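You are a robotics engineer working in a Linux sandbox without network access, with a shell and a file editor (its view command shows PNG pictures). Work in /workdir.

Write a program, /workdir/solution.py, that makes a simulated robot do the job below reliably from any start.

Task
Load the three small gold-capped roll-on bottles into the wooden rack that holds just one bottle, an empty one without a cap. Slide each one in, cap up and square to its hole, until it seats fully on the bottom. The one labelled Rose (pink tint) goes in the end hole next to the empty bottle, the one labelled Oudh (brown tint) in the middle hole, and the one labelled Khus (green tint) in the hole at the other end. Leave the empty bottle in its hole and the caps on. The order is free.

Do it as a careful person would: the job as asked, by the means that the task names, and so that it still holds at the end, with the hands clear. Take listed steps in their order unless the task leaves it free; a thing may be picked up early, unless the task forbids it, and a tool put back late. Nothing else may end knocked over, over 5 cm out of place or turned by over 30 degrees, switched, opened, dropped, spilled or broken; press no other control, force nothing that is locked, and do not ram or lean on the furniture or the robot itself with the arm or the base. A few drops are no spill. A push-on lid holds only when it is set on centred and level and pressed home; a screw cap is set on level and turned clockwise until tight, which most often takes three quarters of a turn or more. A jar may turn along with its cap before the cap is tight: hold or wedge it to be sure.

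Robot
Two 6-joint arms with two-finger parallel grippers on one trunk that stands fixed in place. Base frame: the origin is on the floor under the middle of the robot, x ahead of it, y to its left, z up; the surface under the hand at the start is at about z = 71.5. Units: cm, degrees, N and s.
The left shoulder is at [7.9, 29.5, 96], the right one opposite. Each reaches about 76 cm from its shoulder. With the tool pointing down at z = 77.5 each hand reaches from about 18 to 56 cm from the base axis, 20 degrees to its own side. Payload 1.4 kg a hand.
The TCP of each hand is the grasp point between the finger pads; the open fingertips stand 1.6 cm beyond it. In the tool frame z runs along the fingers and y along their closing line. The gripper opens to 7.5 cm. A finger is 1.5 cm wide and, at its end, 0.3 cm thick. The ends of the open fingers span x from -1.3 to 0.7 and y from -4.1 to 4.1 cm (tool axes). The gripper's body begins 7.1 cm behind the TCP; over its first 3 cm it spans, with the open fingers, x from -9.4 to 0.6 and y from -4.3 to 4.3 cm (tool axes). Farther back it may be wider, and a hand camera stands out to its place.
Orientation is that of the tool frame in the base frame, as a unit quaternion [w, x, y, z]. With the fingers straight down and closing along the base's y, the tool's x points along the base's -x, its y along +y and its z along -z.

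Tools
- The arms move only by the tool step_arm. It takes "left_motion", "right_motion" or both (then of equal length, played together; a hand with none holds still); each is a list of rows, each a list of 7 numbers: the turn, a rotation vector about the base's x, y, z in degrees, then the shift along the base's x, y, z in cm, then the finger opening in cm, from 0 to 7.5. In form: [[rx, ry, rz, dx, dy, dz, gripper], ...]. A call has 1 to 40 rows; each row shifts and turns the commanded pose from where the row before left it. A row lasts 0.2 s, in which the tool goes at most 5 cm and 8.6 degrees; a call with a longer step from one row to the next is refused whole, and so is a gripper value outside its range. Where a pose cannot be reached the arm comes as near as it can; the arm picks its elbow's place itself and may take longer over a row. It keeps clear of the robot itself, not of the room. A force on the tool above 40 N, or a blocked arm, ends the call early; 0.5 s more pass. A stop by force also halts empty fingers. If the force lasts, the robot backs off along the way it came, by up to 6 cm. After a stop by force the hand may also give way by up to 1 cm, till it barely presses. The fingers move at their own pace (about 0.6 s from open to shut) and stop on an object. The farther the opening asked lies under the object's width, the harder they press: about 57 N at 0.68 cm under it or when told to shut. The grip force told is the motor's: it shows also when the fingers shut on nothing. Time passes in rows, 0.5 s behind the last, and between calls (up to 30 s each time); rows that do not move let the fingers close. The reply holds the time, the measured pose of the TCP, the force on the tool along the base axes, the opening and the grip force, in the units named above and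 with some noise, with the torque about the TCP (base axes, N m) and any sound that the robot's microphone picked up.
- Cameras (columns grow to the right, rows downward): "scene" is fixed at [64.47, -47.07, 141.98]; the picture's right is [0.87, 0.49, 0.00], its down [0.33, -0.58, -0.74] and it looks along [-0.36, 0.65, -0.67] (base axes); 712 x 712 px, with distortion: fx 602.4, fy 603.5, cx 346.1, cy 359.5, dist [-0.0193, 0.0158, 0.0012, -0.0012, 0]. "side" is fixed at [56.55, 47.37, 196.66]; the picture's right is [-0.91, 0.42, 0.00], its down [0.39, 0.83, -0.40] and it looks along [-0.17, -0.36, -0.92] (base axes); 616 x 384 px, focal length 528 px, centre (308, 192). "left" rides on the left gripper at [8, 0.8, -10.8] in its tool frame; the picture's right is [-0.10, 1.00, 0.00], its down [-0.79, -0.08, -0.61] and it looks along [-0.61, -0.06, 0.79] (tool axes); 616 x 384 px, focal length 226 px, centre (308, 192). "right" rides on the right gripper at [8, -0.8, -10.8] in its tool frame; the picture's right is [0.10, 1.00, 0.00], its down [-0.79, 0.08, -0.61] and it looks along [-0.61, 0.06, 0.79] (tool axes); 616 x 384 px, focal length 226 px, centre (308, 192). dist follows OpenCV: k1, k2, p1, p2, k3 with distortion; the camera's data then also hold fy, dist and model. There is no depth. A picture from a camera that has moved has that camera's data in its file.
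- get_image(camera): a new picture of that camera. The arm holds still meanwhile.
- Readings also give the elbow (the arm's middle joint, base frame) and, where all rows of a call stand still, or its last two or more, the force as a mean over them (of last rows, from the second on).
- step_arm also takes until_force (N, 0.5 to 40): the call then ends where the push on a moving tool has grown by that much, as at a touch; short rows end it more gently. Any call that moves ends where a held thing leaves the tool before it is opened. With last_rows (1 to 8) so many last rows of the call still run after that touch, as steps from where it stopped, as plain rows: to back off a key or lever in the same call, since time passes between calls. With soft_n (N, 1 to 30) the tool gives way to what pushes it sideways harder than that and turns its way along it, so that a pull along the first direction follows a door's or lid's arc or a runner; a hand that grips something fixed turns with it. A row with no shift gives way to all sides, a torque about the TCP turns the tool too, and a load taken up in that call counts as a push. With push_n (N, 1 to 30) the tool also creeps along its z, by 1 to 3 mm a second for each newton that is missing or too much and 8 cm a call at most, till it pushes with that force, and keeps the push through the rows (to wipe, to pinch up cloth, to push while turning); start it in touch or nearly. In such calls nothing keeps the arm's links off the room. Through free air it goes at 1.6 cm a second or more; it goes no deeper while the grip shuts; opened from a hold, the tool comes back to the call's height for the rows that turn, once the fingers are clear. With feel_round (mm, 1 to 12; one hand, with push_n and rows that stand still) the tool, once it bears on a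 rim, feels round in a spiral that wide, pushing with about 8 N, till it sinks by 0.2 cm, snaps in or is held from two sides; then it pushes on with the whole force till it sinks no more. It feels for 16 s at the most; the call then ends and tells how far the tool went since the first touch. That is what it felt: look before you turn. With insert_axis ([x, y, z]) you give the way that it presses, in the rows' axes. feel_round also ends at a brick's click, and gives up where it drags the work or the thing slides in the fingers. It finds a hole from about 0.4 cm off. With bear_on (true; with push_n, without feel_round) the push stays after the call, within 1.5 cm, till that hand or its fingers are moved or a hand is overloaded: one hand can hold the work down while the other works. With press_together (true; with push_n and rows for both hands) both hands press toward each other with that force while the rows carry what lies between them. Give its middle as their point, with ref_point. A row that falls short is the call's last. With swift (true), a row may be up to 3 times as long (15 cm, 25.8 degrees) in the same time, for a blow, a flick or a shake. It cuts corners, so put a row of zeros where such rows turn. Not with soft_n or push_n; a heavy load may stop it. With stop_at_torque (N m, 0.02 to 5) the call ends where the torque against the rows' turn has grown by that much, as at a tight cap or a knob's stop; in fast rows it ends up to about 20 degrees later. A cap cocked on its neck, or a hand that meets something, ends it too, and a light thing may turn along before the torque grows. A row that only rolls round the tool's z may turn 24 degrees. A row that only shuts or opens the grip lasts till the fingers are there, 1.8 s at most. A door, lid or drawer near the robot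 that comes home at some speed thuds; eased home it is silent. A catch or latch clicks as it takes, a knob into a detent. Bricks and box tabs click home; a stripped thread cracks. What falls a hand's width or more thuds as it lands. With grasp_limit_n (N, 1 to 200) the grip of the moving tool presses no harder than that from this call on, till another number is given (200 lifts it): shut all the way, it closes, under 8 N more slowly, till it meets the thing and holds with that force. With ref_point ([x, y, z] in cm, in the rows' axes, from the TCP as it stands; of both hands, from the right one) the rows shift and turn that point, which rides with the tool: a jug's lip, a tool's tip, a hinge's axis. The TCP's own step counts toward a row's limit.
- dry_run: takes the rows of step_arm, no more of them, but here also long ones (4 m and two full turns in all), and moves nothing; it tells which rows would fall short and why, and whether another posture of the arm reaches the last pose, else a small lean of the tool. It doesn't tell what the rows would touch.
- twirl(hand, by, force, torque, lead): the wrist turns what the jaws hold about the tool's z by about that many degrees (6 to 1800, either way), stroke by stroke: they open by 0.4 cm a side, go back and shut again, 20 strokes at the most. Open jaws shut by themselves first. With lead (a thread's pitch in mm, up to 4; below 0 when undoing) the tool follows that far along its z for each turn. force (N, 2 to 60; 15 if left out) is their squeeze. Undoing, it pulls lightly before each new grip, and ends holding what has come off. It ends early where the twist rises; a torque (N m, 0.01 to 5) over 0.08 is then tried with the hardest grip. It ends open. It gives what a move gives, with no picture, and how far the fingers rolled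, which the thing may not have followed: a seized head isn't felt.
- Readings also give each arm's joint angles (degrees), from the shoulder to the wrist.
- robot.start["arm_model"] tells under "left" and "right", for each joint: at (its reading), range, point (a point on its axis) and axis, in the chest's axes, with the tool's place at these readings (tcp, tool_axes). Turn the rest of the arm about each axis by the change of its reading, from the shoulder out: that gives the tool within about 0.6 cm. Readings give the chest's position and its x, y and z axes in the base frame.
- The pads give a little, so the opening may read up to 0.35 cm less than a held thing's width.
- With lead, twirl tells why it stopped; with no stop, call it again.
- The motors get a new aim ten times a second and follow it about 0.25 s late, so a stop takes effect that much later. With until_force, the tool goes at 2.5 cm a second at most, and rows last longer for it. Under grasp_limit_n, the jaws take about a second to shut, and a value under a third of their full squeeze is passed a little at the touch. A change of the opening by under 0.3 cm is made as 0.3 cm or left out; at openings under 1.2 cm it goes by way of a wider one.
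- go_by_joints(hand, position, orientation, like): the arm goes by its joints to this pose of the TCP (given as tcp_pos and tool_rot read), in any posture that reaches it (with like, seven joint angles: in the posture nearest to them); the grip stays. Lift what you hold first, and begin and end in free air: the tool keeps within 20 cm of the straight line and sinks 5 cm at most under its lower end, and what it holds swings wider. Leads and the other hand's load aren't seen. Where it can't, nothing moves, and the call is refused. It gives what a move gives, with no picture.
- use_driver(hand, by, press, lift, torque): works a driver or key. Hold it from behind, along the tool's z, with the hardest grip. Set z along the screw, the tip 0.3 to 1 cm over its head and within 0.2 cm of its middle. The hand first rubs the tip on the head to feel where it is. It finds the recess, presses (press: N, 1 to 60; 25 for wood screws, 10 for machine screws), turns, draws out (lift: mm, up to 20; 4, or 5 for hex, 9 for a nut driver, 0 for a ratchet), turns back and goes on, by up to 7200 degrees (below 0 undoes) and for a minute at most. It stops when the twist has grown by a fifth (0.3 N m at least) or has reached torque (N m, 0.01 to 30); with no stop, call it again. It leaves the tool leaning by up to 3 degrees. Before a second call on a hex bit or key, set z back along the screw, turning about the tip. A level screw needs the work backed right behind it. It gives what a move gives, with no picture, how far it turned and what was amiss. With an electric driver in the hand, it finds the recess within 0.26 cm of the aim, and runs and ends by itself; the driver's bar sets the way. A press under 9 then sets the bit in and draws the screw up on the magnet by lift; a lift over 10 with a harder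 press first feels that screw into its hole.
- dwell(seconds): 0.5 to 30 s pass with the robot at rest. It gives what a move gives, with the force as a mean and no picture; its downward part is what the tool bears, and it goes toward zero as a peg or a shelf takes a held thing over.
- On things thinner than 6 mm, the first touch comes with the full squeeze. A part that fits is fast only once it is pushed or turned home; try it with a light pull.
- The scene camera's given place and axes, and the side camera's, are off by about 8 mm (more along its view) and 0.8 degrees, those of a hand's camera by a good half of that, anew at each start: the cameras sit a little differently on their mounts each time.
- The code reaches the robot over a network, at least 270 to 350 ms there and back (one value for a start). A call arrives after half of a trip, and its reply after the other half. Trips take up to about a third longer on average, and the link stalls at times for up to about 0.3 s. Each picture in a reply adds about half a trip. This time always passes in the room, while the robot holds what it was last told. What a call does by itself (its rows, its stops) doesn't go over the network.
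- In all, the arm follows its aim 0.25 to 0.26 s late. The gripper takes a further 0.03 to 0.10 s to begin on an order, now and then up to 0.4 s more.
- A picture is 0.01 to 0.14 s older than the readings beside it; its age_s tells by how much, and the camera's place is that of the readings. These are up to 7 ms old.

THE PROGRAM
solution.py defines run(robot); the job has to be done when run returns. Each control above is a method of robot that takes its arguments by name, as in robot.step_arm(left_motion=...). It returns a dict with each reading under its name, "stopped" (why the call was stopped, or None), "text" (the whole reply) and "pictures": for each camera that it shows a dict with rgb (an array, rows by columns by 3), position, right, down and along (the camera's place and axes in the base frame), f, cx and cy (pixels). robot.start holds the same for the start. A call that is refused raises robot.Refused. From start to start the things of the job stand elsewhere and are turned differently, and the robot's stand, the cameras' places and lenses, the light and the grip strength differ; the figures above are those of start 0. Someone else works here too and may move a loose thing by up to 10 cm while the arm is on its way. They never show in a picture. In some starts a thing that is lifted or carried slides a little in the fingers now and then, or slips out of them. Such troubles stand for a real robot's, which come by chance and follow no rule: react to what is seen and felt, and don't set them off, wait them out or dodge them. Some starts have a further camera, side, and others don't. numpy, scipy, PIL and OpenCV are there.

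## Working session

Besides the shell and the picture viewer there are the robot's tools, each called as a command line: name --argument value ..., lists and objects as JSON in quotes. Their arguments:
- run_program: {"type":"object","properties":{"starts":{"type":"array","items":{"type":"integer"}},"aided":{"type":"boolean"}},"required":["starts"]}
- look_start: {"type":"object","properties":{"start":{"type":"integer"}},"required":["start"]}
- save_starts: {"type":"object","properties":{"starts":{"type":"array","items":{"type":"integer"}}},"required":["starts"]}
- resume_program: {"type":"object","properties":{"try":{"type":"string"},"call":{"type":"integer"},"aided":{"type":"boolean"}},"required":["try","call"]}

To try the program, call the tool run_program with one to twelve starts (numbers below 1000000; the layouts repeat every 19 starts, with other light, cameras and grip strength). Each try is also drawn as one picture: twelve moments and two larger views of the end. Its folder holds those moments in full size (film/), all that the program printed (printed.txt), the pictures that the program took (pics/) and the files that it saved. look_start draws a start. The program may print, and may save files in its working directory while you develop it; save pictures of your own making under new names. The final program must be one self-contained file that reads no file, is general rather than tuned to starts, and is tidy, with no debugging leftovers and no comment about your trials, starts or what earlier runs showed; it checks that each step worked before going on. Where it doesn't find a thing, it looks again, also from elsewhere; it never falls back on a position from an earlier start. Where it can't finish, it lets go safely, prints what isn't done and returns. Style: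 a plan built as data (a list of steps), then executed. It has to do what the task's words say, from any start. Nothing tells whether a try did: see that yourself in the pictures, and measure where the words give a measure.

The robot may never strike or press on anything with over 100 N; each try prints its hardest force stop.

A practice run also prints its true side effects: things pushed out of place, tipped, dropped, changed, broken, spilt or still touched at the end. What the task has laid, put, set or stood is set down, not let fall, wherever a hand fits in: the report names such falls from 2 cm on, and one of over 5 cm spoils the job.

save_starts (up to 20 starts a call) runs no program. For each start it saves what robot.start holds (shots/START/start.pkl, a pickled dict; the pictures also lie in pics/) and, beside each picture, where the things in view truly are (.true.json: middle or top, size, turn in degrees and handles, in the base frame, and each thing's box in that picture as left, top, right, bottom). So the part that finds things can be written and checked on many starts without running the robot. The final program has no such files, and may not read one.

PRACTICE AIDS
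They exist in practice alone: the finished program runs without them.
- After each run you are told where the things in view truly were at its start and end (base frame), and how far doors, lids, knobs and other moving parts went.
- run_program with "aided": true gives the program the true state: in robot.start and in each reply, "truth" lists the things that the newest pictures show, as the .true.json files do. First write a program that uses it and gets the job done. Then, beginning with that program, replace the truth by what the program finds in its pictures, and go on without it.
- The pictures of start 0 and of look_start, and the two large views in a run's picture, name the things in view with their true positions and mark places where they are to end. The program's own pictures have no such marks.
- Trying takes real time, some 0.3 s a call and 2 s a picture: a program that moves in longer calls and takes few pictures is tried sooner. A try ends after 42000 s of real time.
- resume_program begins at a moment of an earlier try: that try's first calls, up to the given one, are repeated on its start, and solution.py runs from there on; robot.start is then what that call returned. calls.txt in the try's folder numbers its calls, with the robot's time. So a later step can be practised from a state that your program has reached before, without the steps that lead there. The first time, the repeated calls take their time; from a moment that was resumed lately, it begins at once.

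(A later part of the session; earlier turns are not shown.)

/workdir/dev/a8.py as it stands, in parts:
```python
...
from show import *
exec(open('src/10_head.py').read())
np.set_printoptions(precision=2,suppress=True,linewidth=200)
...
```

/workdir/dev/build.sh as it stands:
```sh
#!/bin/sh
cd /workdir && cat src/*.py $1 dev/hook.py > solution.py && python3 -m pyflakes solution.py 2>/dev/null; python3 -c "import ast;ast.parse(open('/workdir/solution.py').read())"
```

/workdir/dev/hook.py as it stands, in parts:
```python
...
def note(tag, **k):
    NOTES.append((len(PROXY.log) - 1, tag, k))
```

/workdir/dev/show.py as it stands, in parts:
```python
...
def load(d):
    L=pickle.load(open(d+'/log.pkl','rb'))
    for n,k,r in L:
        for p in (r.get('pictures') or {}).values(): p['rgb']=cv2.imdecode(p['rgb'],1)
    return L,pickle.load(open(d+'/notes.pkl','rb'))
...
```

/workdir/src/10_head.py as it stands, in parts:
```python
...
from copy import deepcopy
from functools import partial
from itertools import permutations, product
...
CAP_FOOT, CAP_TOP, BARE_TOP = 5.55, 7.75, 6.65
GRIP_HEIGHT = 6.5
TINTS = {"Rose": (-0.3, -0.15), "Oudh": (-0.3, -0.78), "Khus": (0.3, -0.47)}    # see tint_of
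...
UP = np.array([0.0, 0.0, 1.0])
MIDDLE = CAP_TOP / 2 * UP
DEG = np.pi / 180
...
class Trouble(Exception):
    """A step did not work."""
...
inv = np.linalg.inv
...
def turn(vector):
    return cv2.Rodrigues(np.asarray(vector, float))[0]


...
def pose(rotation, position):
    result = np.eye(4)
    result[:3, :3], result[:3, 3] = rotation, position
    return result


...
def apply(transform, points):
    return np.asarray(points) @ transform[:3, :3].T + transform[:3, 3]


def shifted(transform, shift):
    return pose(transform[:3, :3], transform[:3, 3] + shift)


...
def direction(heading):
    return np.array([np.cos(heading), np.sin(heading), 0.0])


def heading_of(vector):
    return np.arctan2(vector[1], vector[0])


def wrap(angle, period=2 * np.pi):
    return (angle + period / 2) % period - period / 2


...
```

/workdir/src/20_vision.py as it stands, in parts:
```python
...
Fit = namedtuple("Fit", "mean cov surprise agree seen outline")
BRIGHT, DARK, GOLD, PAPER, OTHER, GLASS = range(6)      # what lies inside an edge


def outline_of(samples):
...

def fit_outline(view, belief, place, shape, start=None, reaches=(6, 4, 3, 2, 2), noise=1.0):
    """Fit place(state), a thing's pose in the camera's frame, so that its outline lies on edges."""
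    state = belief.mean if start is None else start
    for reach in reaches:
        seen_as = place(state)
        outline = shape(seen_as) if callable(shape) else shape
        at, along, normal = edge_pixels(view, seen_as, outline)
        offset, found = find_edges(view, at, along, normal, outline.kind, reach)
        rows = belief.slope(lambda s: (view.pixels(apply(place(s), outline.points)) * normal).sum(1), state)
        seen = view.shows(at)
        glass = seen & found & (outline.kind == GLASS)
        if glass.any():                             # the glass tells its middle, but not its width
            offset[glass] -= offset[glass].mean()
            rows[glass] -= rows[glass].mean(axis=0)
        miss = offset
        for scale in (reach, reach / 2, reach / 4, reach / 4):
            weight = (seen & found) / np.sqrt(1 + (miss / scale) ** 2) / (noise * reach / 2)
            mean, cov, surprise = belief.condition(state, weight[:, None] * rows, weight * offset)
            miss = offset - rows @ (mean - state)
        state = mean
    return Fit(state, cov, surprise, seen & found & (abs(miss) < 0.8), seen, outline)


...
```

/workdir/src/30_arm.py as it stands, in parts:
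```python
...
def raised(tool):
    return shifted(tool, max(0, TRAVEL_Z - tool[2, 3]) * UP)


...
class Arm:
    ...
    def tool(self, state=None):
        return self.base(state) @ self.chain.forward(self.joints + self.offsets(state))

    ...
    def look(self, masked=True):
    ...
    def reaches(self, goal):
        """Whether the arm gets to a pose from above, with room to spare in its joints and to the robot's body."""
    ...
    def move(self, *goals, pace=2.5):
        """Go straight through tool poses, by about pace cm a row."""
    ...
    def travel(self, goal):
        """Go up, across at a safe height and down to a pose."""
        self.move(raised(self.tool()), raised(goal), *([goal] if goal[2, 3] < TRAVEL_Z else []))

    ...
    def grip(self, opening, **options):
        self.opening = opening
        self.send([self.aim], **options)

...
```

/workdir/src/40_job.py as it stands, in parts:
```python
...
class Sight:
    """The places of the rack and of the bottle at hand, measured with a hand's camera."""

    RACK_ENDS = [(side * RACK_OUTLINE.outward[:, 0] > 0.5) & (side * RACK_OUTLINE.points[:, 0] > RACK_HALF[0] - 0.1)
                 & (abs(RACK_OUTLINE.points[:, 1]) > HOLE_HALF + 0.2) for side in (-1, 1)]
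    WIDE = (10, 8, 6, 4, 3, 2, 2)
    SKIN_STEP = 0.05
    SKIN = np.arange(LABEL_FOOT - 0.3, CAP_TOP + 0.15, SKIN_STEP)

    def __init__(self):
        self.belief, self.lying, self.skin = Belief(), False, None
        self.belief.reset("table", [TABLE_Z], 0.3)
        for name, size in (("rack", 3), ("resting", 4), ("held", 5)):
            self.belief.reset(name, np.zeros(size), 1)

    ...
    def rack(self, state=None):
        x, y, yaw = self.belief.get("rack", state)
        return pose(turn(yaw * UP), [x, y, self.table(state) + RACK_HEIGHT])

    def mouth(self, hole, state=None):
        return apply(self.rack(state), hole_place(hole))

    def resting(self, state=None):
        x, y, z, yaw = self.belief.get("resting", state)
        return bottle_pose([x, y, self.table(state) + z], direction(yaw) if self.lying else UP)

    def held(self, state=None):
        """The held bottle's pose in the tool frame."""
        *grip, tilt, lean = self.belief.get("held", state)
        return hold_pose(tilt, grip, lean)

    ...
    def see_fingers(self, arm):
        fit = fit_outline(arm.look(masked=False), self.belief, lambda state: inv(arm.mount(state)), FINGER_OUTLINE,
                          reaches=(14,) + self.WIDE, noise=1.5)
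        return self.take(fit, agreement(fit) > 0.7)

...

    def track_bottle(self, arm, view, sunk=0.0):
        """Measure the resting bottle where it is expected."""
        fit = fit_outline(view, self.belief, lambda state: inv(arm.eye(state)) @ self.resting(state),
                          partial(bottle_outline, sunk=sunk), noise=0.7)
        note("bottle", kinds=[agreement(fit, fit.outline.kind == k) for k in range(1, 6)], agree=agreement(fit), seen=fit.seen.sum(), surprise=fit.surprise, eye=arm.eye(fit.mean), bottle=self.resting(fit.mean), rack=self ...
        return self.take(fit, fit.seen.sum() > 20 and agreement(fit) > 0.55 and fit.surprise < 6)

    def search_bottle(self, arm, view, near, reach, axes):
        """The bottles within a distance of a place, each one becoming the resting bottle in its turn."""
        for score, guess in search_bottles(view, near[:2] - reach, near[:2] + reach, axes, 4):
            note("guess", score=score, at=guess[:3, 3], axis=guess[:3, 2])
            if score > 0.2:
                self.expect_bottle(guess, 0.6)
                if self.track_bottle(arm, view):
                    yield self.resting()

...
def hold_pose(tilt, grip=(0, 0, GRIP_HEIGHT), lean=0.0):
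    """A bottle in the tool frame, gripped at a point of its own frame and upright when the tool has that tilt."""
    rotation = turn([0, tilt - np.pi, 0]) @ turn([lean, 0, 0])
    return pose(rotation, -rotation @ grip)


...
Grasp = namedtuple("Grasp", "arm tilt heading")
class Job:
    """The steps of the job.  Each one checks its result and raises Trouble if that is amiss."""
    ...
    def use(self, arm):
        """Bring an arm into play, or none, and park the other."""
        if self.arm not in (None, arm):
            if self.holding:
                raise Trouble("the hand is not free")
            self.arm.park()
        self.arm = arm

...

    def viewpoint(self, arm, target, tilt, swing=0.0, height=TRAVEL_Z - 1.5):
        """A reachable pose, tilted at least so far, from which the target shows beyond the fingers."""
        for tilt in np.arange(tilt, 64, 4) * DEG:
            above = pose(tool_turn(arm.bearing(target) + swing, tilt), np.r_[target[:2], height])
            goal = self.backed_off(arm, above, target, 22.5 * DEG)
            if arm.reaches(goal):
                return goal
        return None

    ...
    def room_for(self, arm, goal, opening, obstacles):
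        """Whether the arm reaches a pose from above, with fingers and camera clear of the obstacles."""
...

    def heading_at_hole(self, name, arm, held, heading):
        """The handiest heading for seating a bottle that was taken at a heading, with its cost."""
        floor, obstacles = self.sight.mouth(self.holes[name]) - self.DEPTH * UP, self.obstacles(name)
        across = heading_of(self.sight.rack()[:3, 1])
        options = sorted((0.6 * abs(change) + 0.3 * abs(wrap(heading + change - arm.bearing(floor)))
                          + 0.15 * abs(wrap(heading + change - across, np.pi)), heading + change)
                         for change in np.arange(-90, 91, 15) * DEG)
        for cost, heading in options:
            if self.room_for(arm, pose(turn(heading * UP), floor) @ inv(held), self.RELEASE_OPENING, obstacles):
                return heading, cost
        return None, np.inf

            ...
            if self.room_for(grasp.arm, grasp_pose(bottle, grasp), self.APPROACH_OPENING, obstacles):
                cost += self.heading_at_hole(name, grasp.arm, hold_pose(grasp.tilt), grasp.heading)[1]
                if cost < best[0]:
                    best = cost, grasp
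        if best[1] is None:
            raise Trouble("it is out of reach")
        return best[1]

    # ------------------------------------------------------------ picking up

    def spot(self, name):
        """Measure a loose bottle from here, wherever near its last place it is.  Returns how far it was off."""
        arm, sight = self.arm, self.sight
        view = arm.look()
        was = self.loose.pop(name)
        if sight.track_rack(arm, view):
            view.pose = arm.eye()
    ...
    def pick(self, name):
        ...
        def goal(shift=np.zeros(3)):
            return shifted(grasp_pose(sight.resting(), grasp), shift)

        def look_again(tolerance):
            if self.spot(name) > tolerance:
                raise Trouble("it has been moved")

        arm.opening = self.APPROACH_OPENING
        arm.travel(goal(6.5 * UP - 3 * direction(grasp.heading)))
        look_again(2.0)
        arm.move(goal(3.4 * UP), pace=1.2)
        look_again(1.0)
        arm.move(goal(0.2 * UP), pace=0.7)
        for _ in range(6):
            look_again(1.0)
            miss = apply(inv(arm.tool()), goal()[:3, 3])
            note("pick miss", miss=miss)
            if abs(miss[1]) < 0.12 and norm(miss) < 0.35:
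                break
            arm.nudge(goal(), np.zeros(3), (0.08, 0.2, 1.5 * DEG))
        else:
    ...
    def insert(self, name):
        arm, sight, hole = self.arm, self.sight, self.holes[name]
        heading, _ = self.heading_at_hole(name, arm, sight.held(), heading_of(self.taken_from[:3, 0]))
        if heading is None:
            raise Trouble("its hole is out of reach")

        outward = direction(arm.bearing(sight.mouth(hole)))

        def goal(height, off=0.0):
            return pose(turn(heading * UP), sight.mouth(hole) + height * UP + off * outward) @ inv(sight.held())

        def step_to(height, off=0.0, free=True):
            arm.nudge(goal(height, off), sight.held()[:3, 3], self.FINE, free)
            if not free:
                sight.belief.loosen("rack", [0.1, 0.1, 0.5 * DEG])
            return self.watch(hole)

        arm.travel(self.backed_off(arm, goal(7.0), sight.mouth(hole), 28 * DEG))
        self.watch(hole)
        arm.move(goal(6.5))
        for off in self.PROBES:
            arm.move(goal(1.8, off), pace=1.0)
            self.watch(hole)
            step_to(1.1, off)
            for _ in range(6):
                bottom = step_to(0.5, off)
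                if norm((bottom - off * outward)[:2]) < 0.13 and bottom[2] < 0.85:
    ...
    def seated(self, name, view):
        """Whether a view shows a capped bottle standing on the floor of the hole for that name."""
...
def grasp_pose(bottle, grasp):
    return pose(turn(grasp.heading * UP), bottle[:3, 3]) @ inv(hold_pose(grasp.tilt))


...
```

View /workdir/dev/z.png

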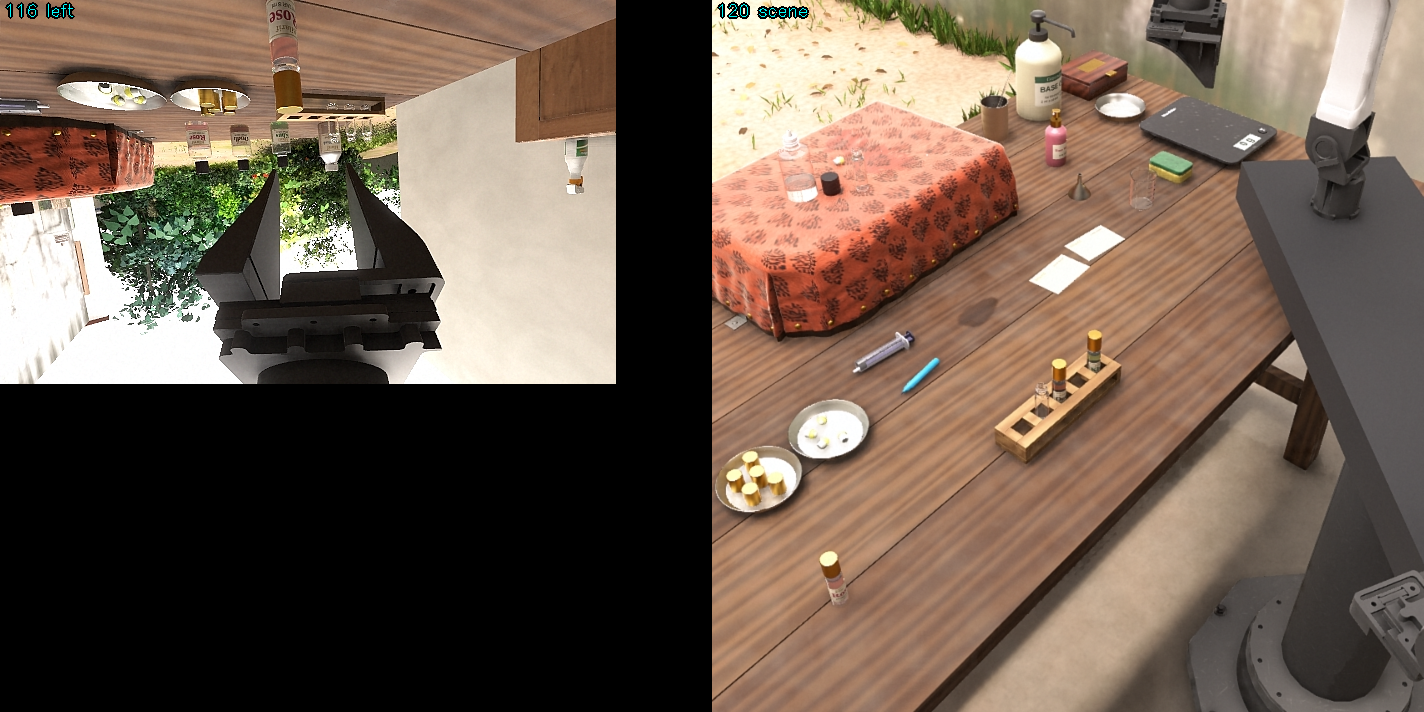

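```bash
cd /workdir && python3 - <<'EOF'
p='src/40_job.py'; s=open(p).read()
def rep(a,b,cnt=1):
    global s
    assert s.count(a)>=1,(a)
    s=s.replace(a,b,cnt)
rep('''    def track_bottle(self, arm, view, sunk=0.0):''','''    def track_bottle(self, arm, view, sunk=0.0, reaches=NARROW):''')
rep('''                          partial(bottle_outline, sunk=sunk), noise=0.7)
        note("bottle"''','''                          partial(bottle_outline, sunk=sunk), reaches=reaches, noise=0.7)
        note("bottle"''')
rep('''                if self.track_bottle(arm, view):
                    yield self.resting()''','''                if self.track_bottle(arm, view) or self.track_bottle(arm, view, reaches=WIDE):
                    yield self.resting()''')
rep("    WIDE = (10, 8, 6, 4, 3, 2, 2)\n","")
s=s.replace("self.WIDE","WIDE")
rep('''    def viewpoint(self, arm''','''    def stand_off(self, arm, goal, target, angle):
        """Go to a pose, backed off so that the target shows if there is room for that."""
        backed_off = self.backed_off(arm, goal, target, angle)
        arm.travel(backed_off if arm.reaches(backed_off) else goal)

    def viewpoint(self, arm''')
rep('''        arm.travel(goal(6.5 * UP - 3 * direction(grasp.heading)))
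        look_again(2.0)
        arm.move(goal(3.4 * UP), pace=1.2)
''','''        self.stand_off(arm, goal(6.5 * UP), apply(sight.resting(), MIDDLE), 22.5 * DEG)
        look_again(2.5)
        arm.move(goal(6.5 * UP), goal(3.4 * UP), pace=1.2)
''')
rep("look_again(1.0)\n        arm.move(goal(0.2","look_again(1.5)\n        arm.move(goal(0.2")
rep("        arm.travel(self.backed_off(arm, goal(7.0), sight.mouth(hole), 28 * DEG))\n","        self.stand_off(arm, goal(7.0), sight.mouth(hole), 28 * DEG)\n")
a=s.index("    def heading_at_hole("); b=s.index("    # ------------------------------------------------------------ picking up")
s=s[:a]+'''    def seatings(self, name, arm, held):
        """A function that, for the heading at which a bottle is taken, gives the cost and the heading of seating it."""
        floor, obstacles = self.sight.mouth(self.holes[name]) - self.DEPTH * UP, self.obstacles(name)
        across, bearing = heading_of(self.sight.rack()[:3, 1]), arm.bearing(floor)

        @lru_cache(None)
        def has_room(heading):
            return self.room_for(arm, pose(turn(heading * UP), floor) @ inv(held), self.RELEASE_OPENING, obstacles)

        def handiest(taken_at):
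            options = [(0.6 * abs(wrap(heading - taken_at)) + 0.3 * abs(heading - bearing)
                        + 0.15 * abs(wrap(heading - across, np.pi)), heading)
                       for heading in bearing + np.arange(-80, 81, 10) * DEG]
            return next((option for option in sorted(options) if has_room(option[1])), (np.inf, None))

        return handiest

    def choose_grasp(self, name):
        """The handiest arm, tilt and heading with which a bottle can be both taken and seated."""
        bottle, obstacles, best = self.loose[name], self.obstacles(name), (np.inf, None)
        seating = {(arm, tilt): self.seatings(name, arm, hold_pose(tilt))
                   for arm, tilt in product(self.arms, np.arange(30, 63, 4) * DEG)}
        options = [(tilt - 30 * DEG + 0.3 * abs(swing) + (0 if arm.calibrated else 35 * DEG),
                    Grasp(arm, tilt, arm.bearing(bottle[:3, 3]) + swing))
                   for (arm, tilt), swing in product(seating, np.arange(-60, 61, 10) * DEG)]
        for cost, grasp in sorted(options, key=lambda option: option[0]):
            if cost > best[0]:
                break
            cost += seating[grasp.arm, grasp.tilt](grasp.heading)[0]
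            if cost < best[0] and self.room_for(grasp.arm, grasp_pose(bottle, grasp), self.APPROACH_OPENING, obstacles):
                best = cost, grasp
        if best[1] is None:
            raise Trouble("it is out of reach")
        return best[1]

'''+s[b:]
rep("heading, _ = self.heading_at_hole(name, arm, sight.held(), heading_of(self.taken_from[:3, 0]))","_, heading = self.seatings(name, arm, sight.held())(heading_of(self.taken_from[:3, 0]))")
open(p,'w').write(s)
p='src/20_vision.py'; s=open(p).read()
rep("reaches=(6, 4, 3, 2, 2), noise=1.0","reaches=NARROW, noise=1.0")
rep("BRIGHT, DARK, GOLD, PAPER, OTHER, GLASS = range(6)      # what lies inside an edge\n","BRIGHT, DARK, GOLD, PAPER, OTHER, GLASS = range(6)      # what lies inside an edge\nNARROW, WIDE = (6, 4, 3, 2, 2), (10, 8, 6, 4, 3, 2, 2)  # pixels searched in each round of a fit\n")
open(p,'w').write(s)
p='src/10_head.py'; s=open(p).read()
rep("from functools import partial","from functools import lru_cache, partial")
open(p,'w').write(s)
EOF
dev/build.sh; cat > dev/p10.py <<'EOF'


# dev: drop the nearest-but-one bottle on the way, then look
def run(robot):
    job = Job(robot)
    for a in (job.park_both, job.find_rack, partial(job.find_bottles, [UP])): a()
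    for name, part, h in (("Khus", 0.0, 3.0), ("Oudh", 0.5, 10), ("Rose", 0.3, 10)):
        job.pick(name)
        arm = job.arm
        t = arm.tool()
        to = (job.sight.mouth(job.holes[name]) - (t @ job.sight.held())[:3, 3]) * [1, 1, 0] * part
        arm.move(shifted(t, (h - 2) * UP), shifted(t, (h - 2) * UP + to))
        arm.grip(2.6)
        job.holding = None
        robot.dwell(seconds=2)
        arm.move(raised(arm.tool()))
        arm.look()
    job.use(None)
    robot.get_image(camera="scene")
EOF
dev/build.sh dev/p10.py
```

```text
(no output)
```

run_program --starts '[0,3,6]' --aided true

```text
start 0: the program ran to its end; ended at 155 s after 108 calls; force stops 0; side effects: none; picture: runs/011_start0/film.png
truly, at the start (base frame, cm): labelled roll-on bottle middle [62.2, 22.6, 74.8], turned -135.0 degrees; first sales rack hole top [41.2, 1.6, 72.3], turned -135.0 degrees; labelled roll-on bottle middle [53.0, 17.7, 74.8], turned -135.0 degrees; third sales rack hole top [36.1, -3.5, 72.3], turned -135.0 degrees; labelled roll-on bottle middle [48.1, 8.5, 74.8], turned -135.0 degrees; fifth sales rack hole top [31.0, -8.6, 72.3], turned -135.0 degrees; roll-on bottle middle [38.6, -1.0, 75.6], turned -135.0 degrees; gold cap middle [48.1, 8.5, 78.1], turned -135.0 degrees; gold cap middle [53.0, 17.7, 78.1], turned -135.0 degrees; sales rack middle [36.1, -3.5, 73.0], turned -135.0 degrees; gold cap middle [62.2, 22.6, 78.1], turned -135.0 degrees; tester card middle [33.9, -32.5, 71.5], turned -131.0 degrees; felt pen middle [54.8, -10.8, 71.9], turned -37.0 degrees; tester card middle [27.6, -40.3, 71.5], turned -140.0 degrees; roller plug middle [64.0, -0.4, 72.5], turned 62.0 degrees
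truly, at the end (base frame, cm): labelled roll-on bottle middle [55.6, 16.2, 74.8], turned -136.0 degrees; first sales rack hole top [41.2, 1.5, 72.3], turned -135.0 degrees; labelled roll-on bottle middle [41.0, 6.0, 72.4], turned 103.0 degrees; third sales rack hole top [36.1, -3.5, 72.3], turned -135.0 degrees; labelled roll-on bottle middle [47.9, 8.6, 74.8], turned -135.0 degrees; fifth sales rack hole top [31.0, -8.6, 72.3], turned -135.0 degrees; roll-on bottle middle [38.6, -1.0, 75.6], turned -135.0 degrees; small glass beaker middle [18.4, -50.9, 74.4], turned -135.0 degrees; atomiser button middle [31.8, -65.8, 81.3], slid to -0.0 (shut 0.0, open 0.6); small steel funnel middle [28.6, -54.8, 73.5], turned -135.0 degrees; tester card middle [27.6, -40.3, 71.5], turned -140.0 degrees; rose water atomiser middle [31.8, -65.8, 75.8], turned -135.0 degrees; sponge middle [11.7, -60.4, 72.8]; tester card middle [33.9, -32.5, 71.5], turned -131.0 degrees; oil pump middle [32.6, -84.2, 90.4], slid to -0.0 (shut 0.0, open 1.3); glass stirring rod middle [41.4, -77.4, 77.5], turned -135.0 degrees
truly, parts that move: atomiser button slides from 0 (shut) to 6 (open) mm: -0 at the start, -0 to -0 on the way, -0 at the end; oil pump slides from 0 (shut) to 13 (open) mm: -0 at the start, -0 to -0 on the way, -0 at the end
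Khus: left hand, tilt 30, heading -46
Oudh: left hand, tilt 30, heading -43
   ## call 88 stopped: None ['t: 120.4', 'heard: thud']
Rose: left hand, tilt 30, heading -36
   ## call 103 stopped: None ['t: 144.7', 'heard: thud']

start 3: the program ran to its end; ended at 134 s after 91 calls; force stops 0; side effects: none; picture: runs/011_start3/film.png
truly, at the start (base frame, cm): labelled roll-on bottle middle [62.2, 8.5, 74.8], turned -135.0 degrees; first sales rack hole top [41.2, -12.6, 72.3], turned -135.0 degrees; labelled roll-on bottle middle [53.0, 3.5, 74.8], turned -135.0 degrees; third sales rack hole top [36.1, -17.7, 72.3], turned -135.0 degrees; labelled roll-on bottle middle [48.1, -5.7, 74.8], turned -135.0 degrees; fifth sales rack hole top [31.0, -22.8, 72.3], turned -135.0 degrees; roll-on bottle middle [38.6, -15.1, 75.6], turned -135.0 degrees; sales rack middle [36.1, -17.7, 73.0], turned -135.0 degrees; gold cap middle [48.1, -5.7, 78.1], turned -135.0 degrees; felt pen middle [54.8, -25.0, 71.9], turned -37.0 degrees; gold cap middle [53.0, 3.5, 78.1], turned -135.0 degrees; tester card middle [33.9, -46.7, 71.5], turned -131.0 degrees; syringe plunger middle [59.2, -30.4, 72.4], slid to -0.0 (shut 0.0, open 5.8); syringe middle [60.6, -29.3, 72.4], turned -141.0 degrees
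truly, at the end (base frame, cm): labelled roll-on bottle middle [55.7, 2.6, 74.8], turned -135.0 degrees; first sales rack hole top [41.2, -12.6, 72.3], turned -135.0 degrees; labelled roll-on bottle middle [44.3, -6.9, 74.8], turned -135.0 degrees; third sales rack hole top [36.1, -17.7, 72.3], turned -135.0 degrees; labelled roll-on bottle middle [47.7, -5.3, 74.8], turned -135.0 degrees; fifth sales rack hole top [31.0, -22.8, 72.3], turned -135.0 degrees; roll-on bottle middle [38.6, -15.1, 75.6], turned -135.0 degrees; tester card middle [27.6, -54.4, 71.5], turned -140.0 degrees; tester card middle [33.9, -46.7, 71.5], turned -131.0 degrees; small glass beaker middle [18.4, -65.1, 74.4], turned -135.0 degrees; small steel funnel middle [28.6, -68.9, 73.5], turned -135.0 degrees; atomiser button middle [31.8, -79.9, 81.3], slid to -0.0 (shut 0.0, open 0.6); sponge middle [11.7, -74.6, 72.8]; roll-on bottle middle [62.7, -52.4, 87.8], turned -115.0 degrees; sales rack middle [36.1, -17.7, 73.0], turned -135.0 degrees; rose water atomiser middle [31.8, -79.9, 75.8], turned -135.0 degrees
truly, parts that move: syringe plunger slides from 0 (shut) to 58 (open) mm: -0 at the start, -0 to -0 on the way, -0 at the end; atomiser button slides from 0 (shut) to 6 (open) mm: -0 at the start, -0 to -0 on the way, -0 at the end
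Khus: left hand, tilt 30, heading -41
Oudh: left hand, tilt 30, heading -50
Rose: left hand, tilt 30, heading -22
   ## call 86 stopped: None ['t: 122.0', 'heard: thud']

start 6: the program ran to its end; ended at 125 s after 92 calls; force stops 0; side effects: none; picture: runs/011_start6/film.png
truly, at the start (base frame, cm): labelled roll-on bottle middle [65.8, 19.1, 74.8], turned -135.0 degrees; first sales rack hole top [44.7, -2.0, 72.3], turned -135.0 degrees; labelled roll-on bottle middle [56.6, 14.1, 74.8], turned -135.0 degrees; third sales rack hole top [39.6, -7.1, 72.3], turned -135.0 degrees; labelled roll-on bottle middle [51.6, 4.9, 74.8], turned -135.0 degrees; fifth sales rack hole top [34.5, -12.2, 72.3], turned -135.0 degrees; roll-on bottle middle [42.1, -4.5, 75.6], turned -135.0 degrees; sales rack middle [39.6, -7.1, 73.0], turned -135.0 degrees; gold cap middle [51.6, 4.9, 78.1], turned -135.0 degrees; tester card middle [37.5, -36.1, 71.5], turned -131.0 degrees; felt pen middle [58.4, -14.3, 71.9], turned -37.0 degrees; gold cap middle [56.6, 14.1, 78.1], turned -135.0 degrees; syringe plunger middle [62.7, -19.8, 72.4], slid to -0.0 (shut 0.0, open 5.8); tester card middle [31.1, -43.8, 71.5], turned -140.0 degrees; syringe middle [64.2, -18.6, 72.4], turned -141.0 degrees; roller plug middle [67.6, -3.9, 72.5], turned 62.0 degrees
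truly, at the end (base frame, cm): labelled roll-on bottle middle [59.7, 12.4, 74.8], turned -135.0 degrees; first sales rack hole top [44.7, -2.0, 72.3], turned -135.0 degrees; labelled roll-on bottle middle [48.3, 3.2, 74.8], turned -126.0 degrees; third sales rack hole top [39.6, -7.1, 72.3], turned -135.0 degrees; labelled roll-on bottle middle [48.0, 5.0, 72.4], turned 101.0 degrees; fifth sales rack hole top [34.5, -12.2, 72.3], turned -135.0 degrees; roll-on bottle middle [42.1, -4.5, 75.6], turned -135.0 degrees; small glass beaker middle [21.9, -54.4, 74.4], turned -135.0 degrees; tester card middle [31.1, -43.8, 71.5], turned -140.0 degrees; small steel funnel middle [32.2, -58.3, 73.5], turned -135.0 degrees; atomiser button middle [35.4, -69.3, 81.3], slid to -0.0 (shut 0.0, open 0.6); sponge middle [15.2, -64.0, 72.8]; tester card middle [37.5, -36.1, 71.5], turned -131.0 degrees; rose water atomiser middle [35.4, -69.3, 75.8], turned -135.0 degrees; oil pump middle [36.1, -87.8, 90.4], slid to -0.0 (shut 0.0, open 1.3); kitchen scale middle [5.7, -77.1, 72.4], turned -135.0 degrees
truly, parts that move: syringe plunger slides from 0 (shut) to 58 (open) mm: -0 at the start, -0 to -0 on the way, -0 at the end; atomiser button slides from 0 (shut) to 6 (open) mm: -0 at the start, -0 to -0 on the way, -0 at the end; oil pump slides from 0 (shut) to 13 (open) mm: -0 at the start, -0 to -0 on the way, -0 at the end
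Khus: left hand, tilt 30, heading -39
Oudh: left hand, tilt 30, heading -48
Rose: left hand, tilt 34, heading -31
   ## call 87 stopped: None ['t: 114.7', 'heard: thud']
```

```bash
cd /workdir && sed -i 's/^GRIP_HEIGHT = 6.5/GRIP_HEIGHT = 6.1/' src/10_head.py && dev/build.sh && cat > dev/brief2.py <<'EOF'
import pickle, sys, numpy as np
for d in sys.argv[1:]:
    N=pickle.load(open(d+'/notes.pkl','rb')); out=[]; rim=0; w=0
    for i,t,k in N:
        if t=='watch': w+=1
        elif t=='slid': out.append('SLID@%d %.2f/%g'%(i,k['slide'],k['swing']))
        elif t=='on the rim': rim+=1
        elif t=='seated' and w: out.append('[w%d rim%d %s]'%(w,rim,'ok' if k['found'] else 'NO')); w=rim=0
        elif t=='seated' and not k['found']: out.append('notseen@%d'%i)
        elif t=='trouble': out.append('TROUBLE@%d %s'%(i,k['text']))
    tints=[tuple(np.round(k['tint'],2).tolist()) for i,t,k in N if t=='tint']
    m=[k['match'] for i,t,k in N if t=='held']; g=[np.sort(k['glitter'])[-2:] for i,t,k in N if t=='glitter']
    print(d[5:],*out,'| match %.2f'%min(m,default=0),'glit',[round(b/a,1) for a,b in g],*tints)
EOF
```

```text
(no output)
```

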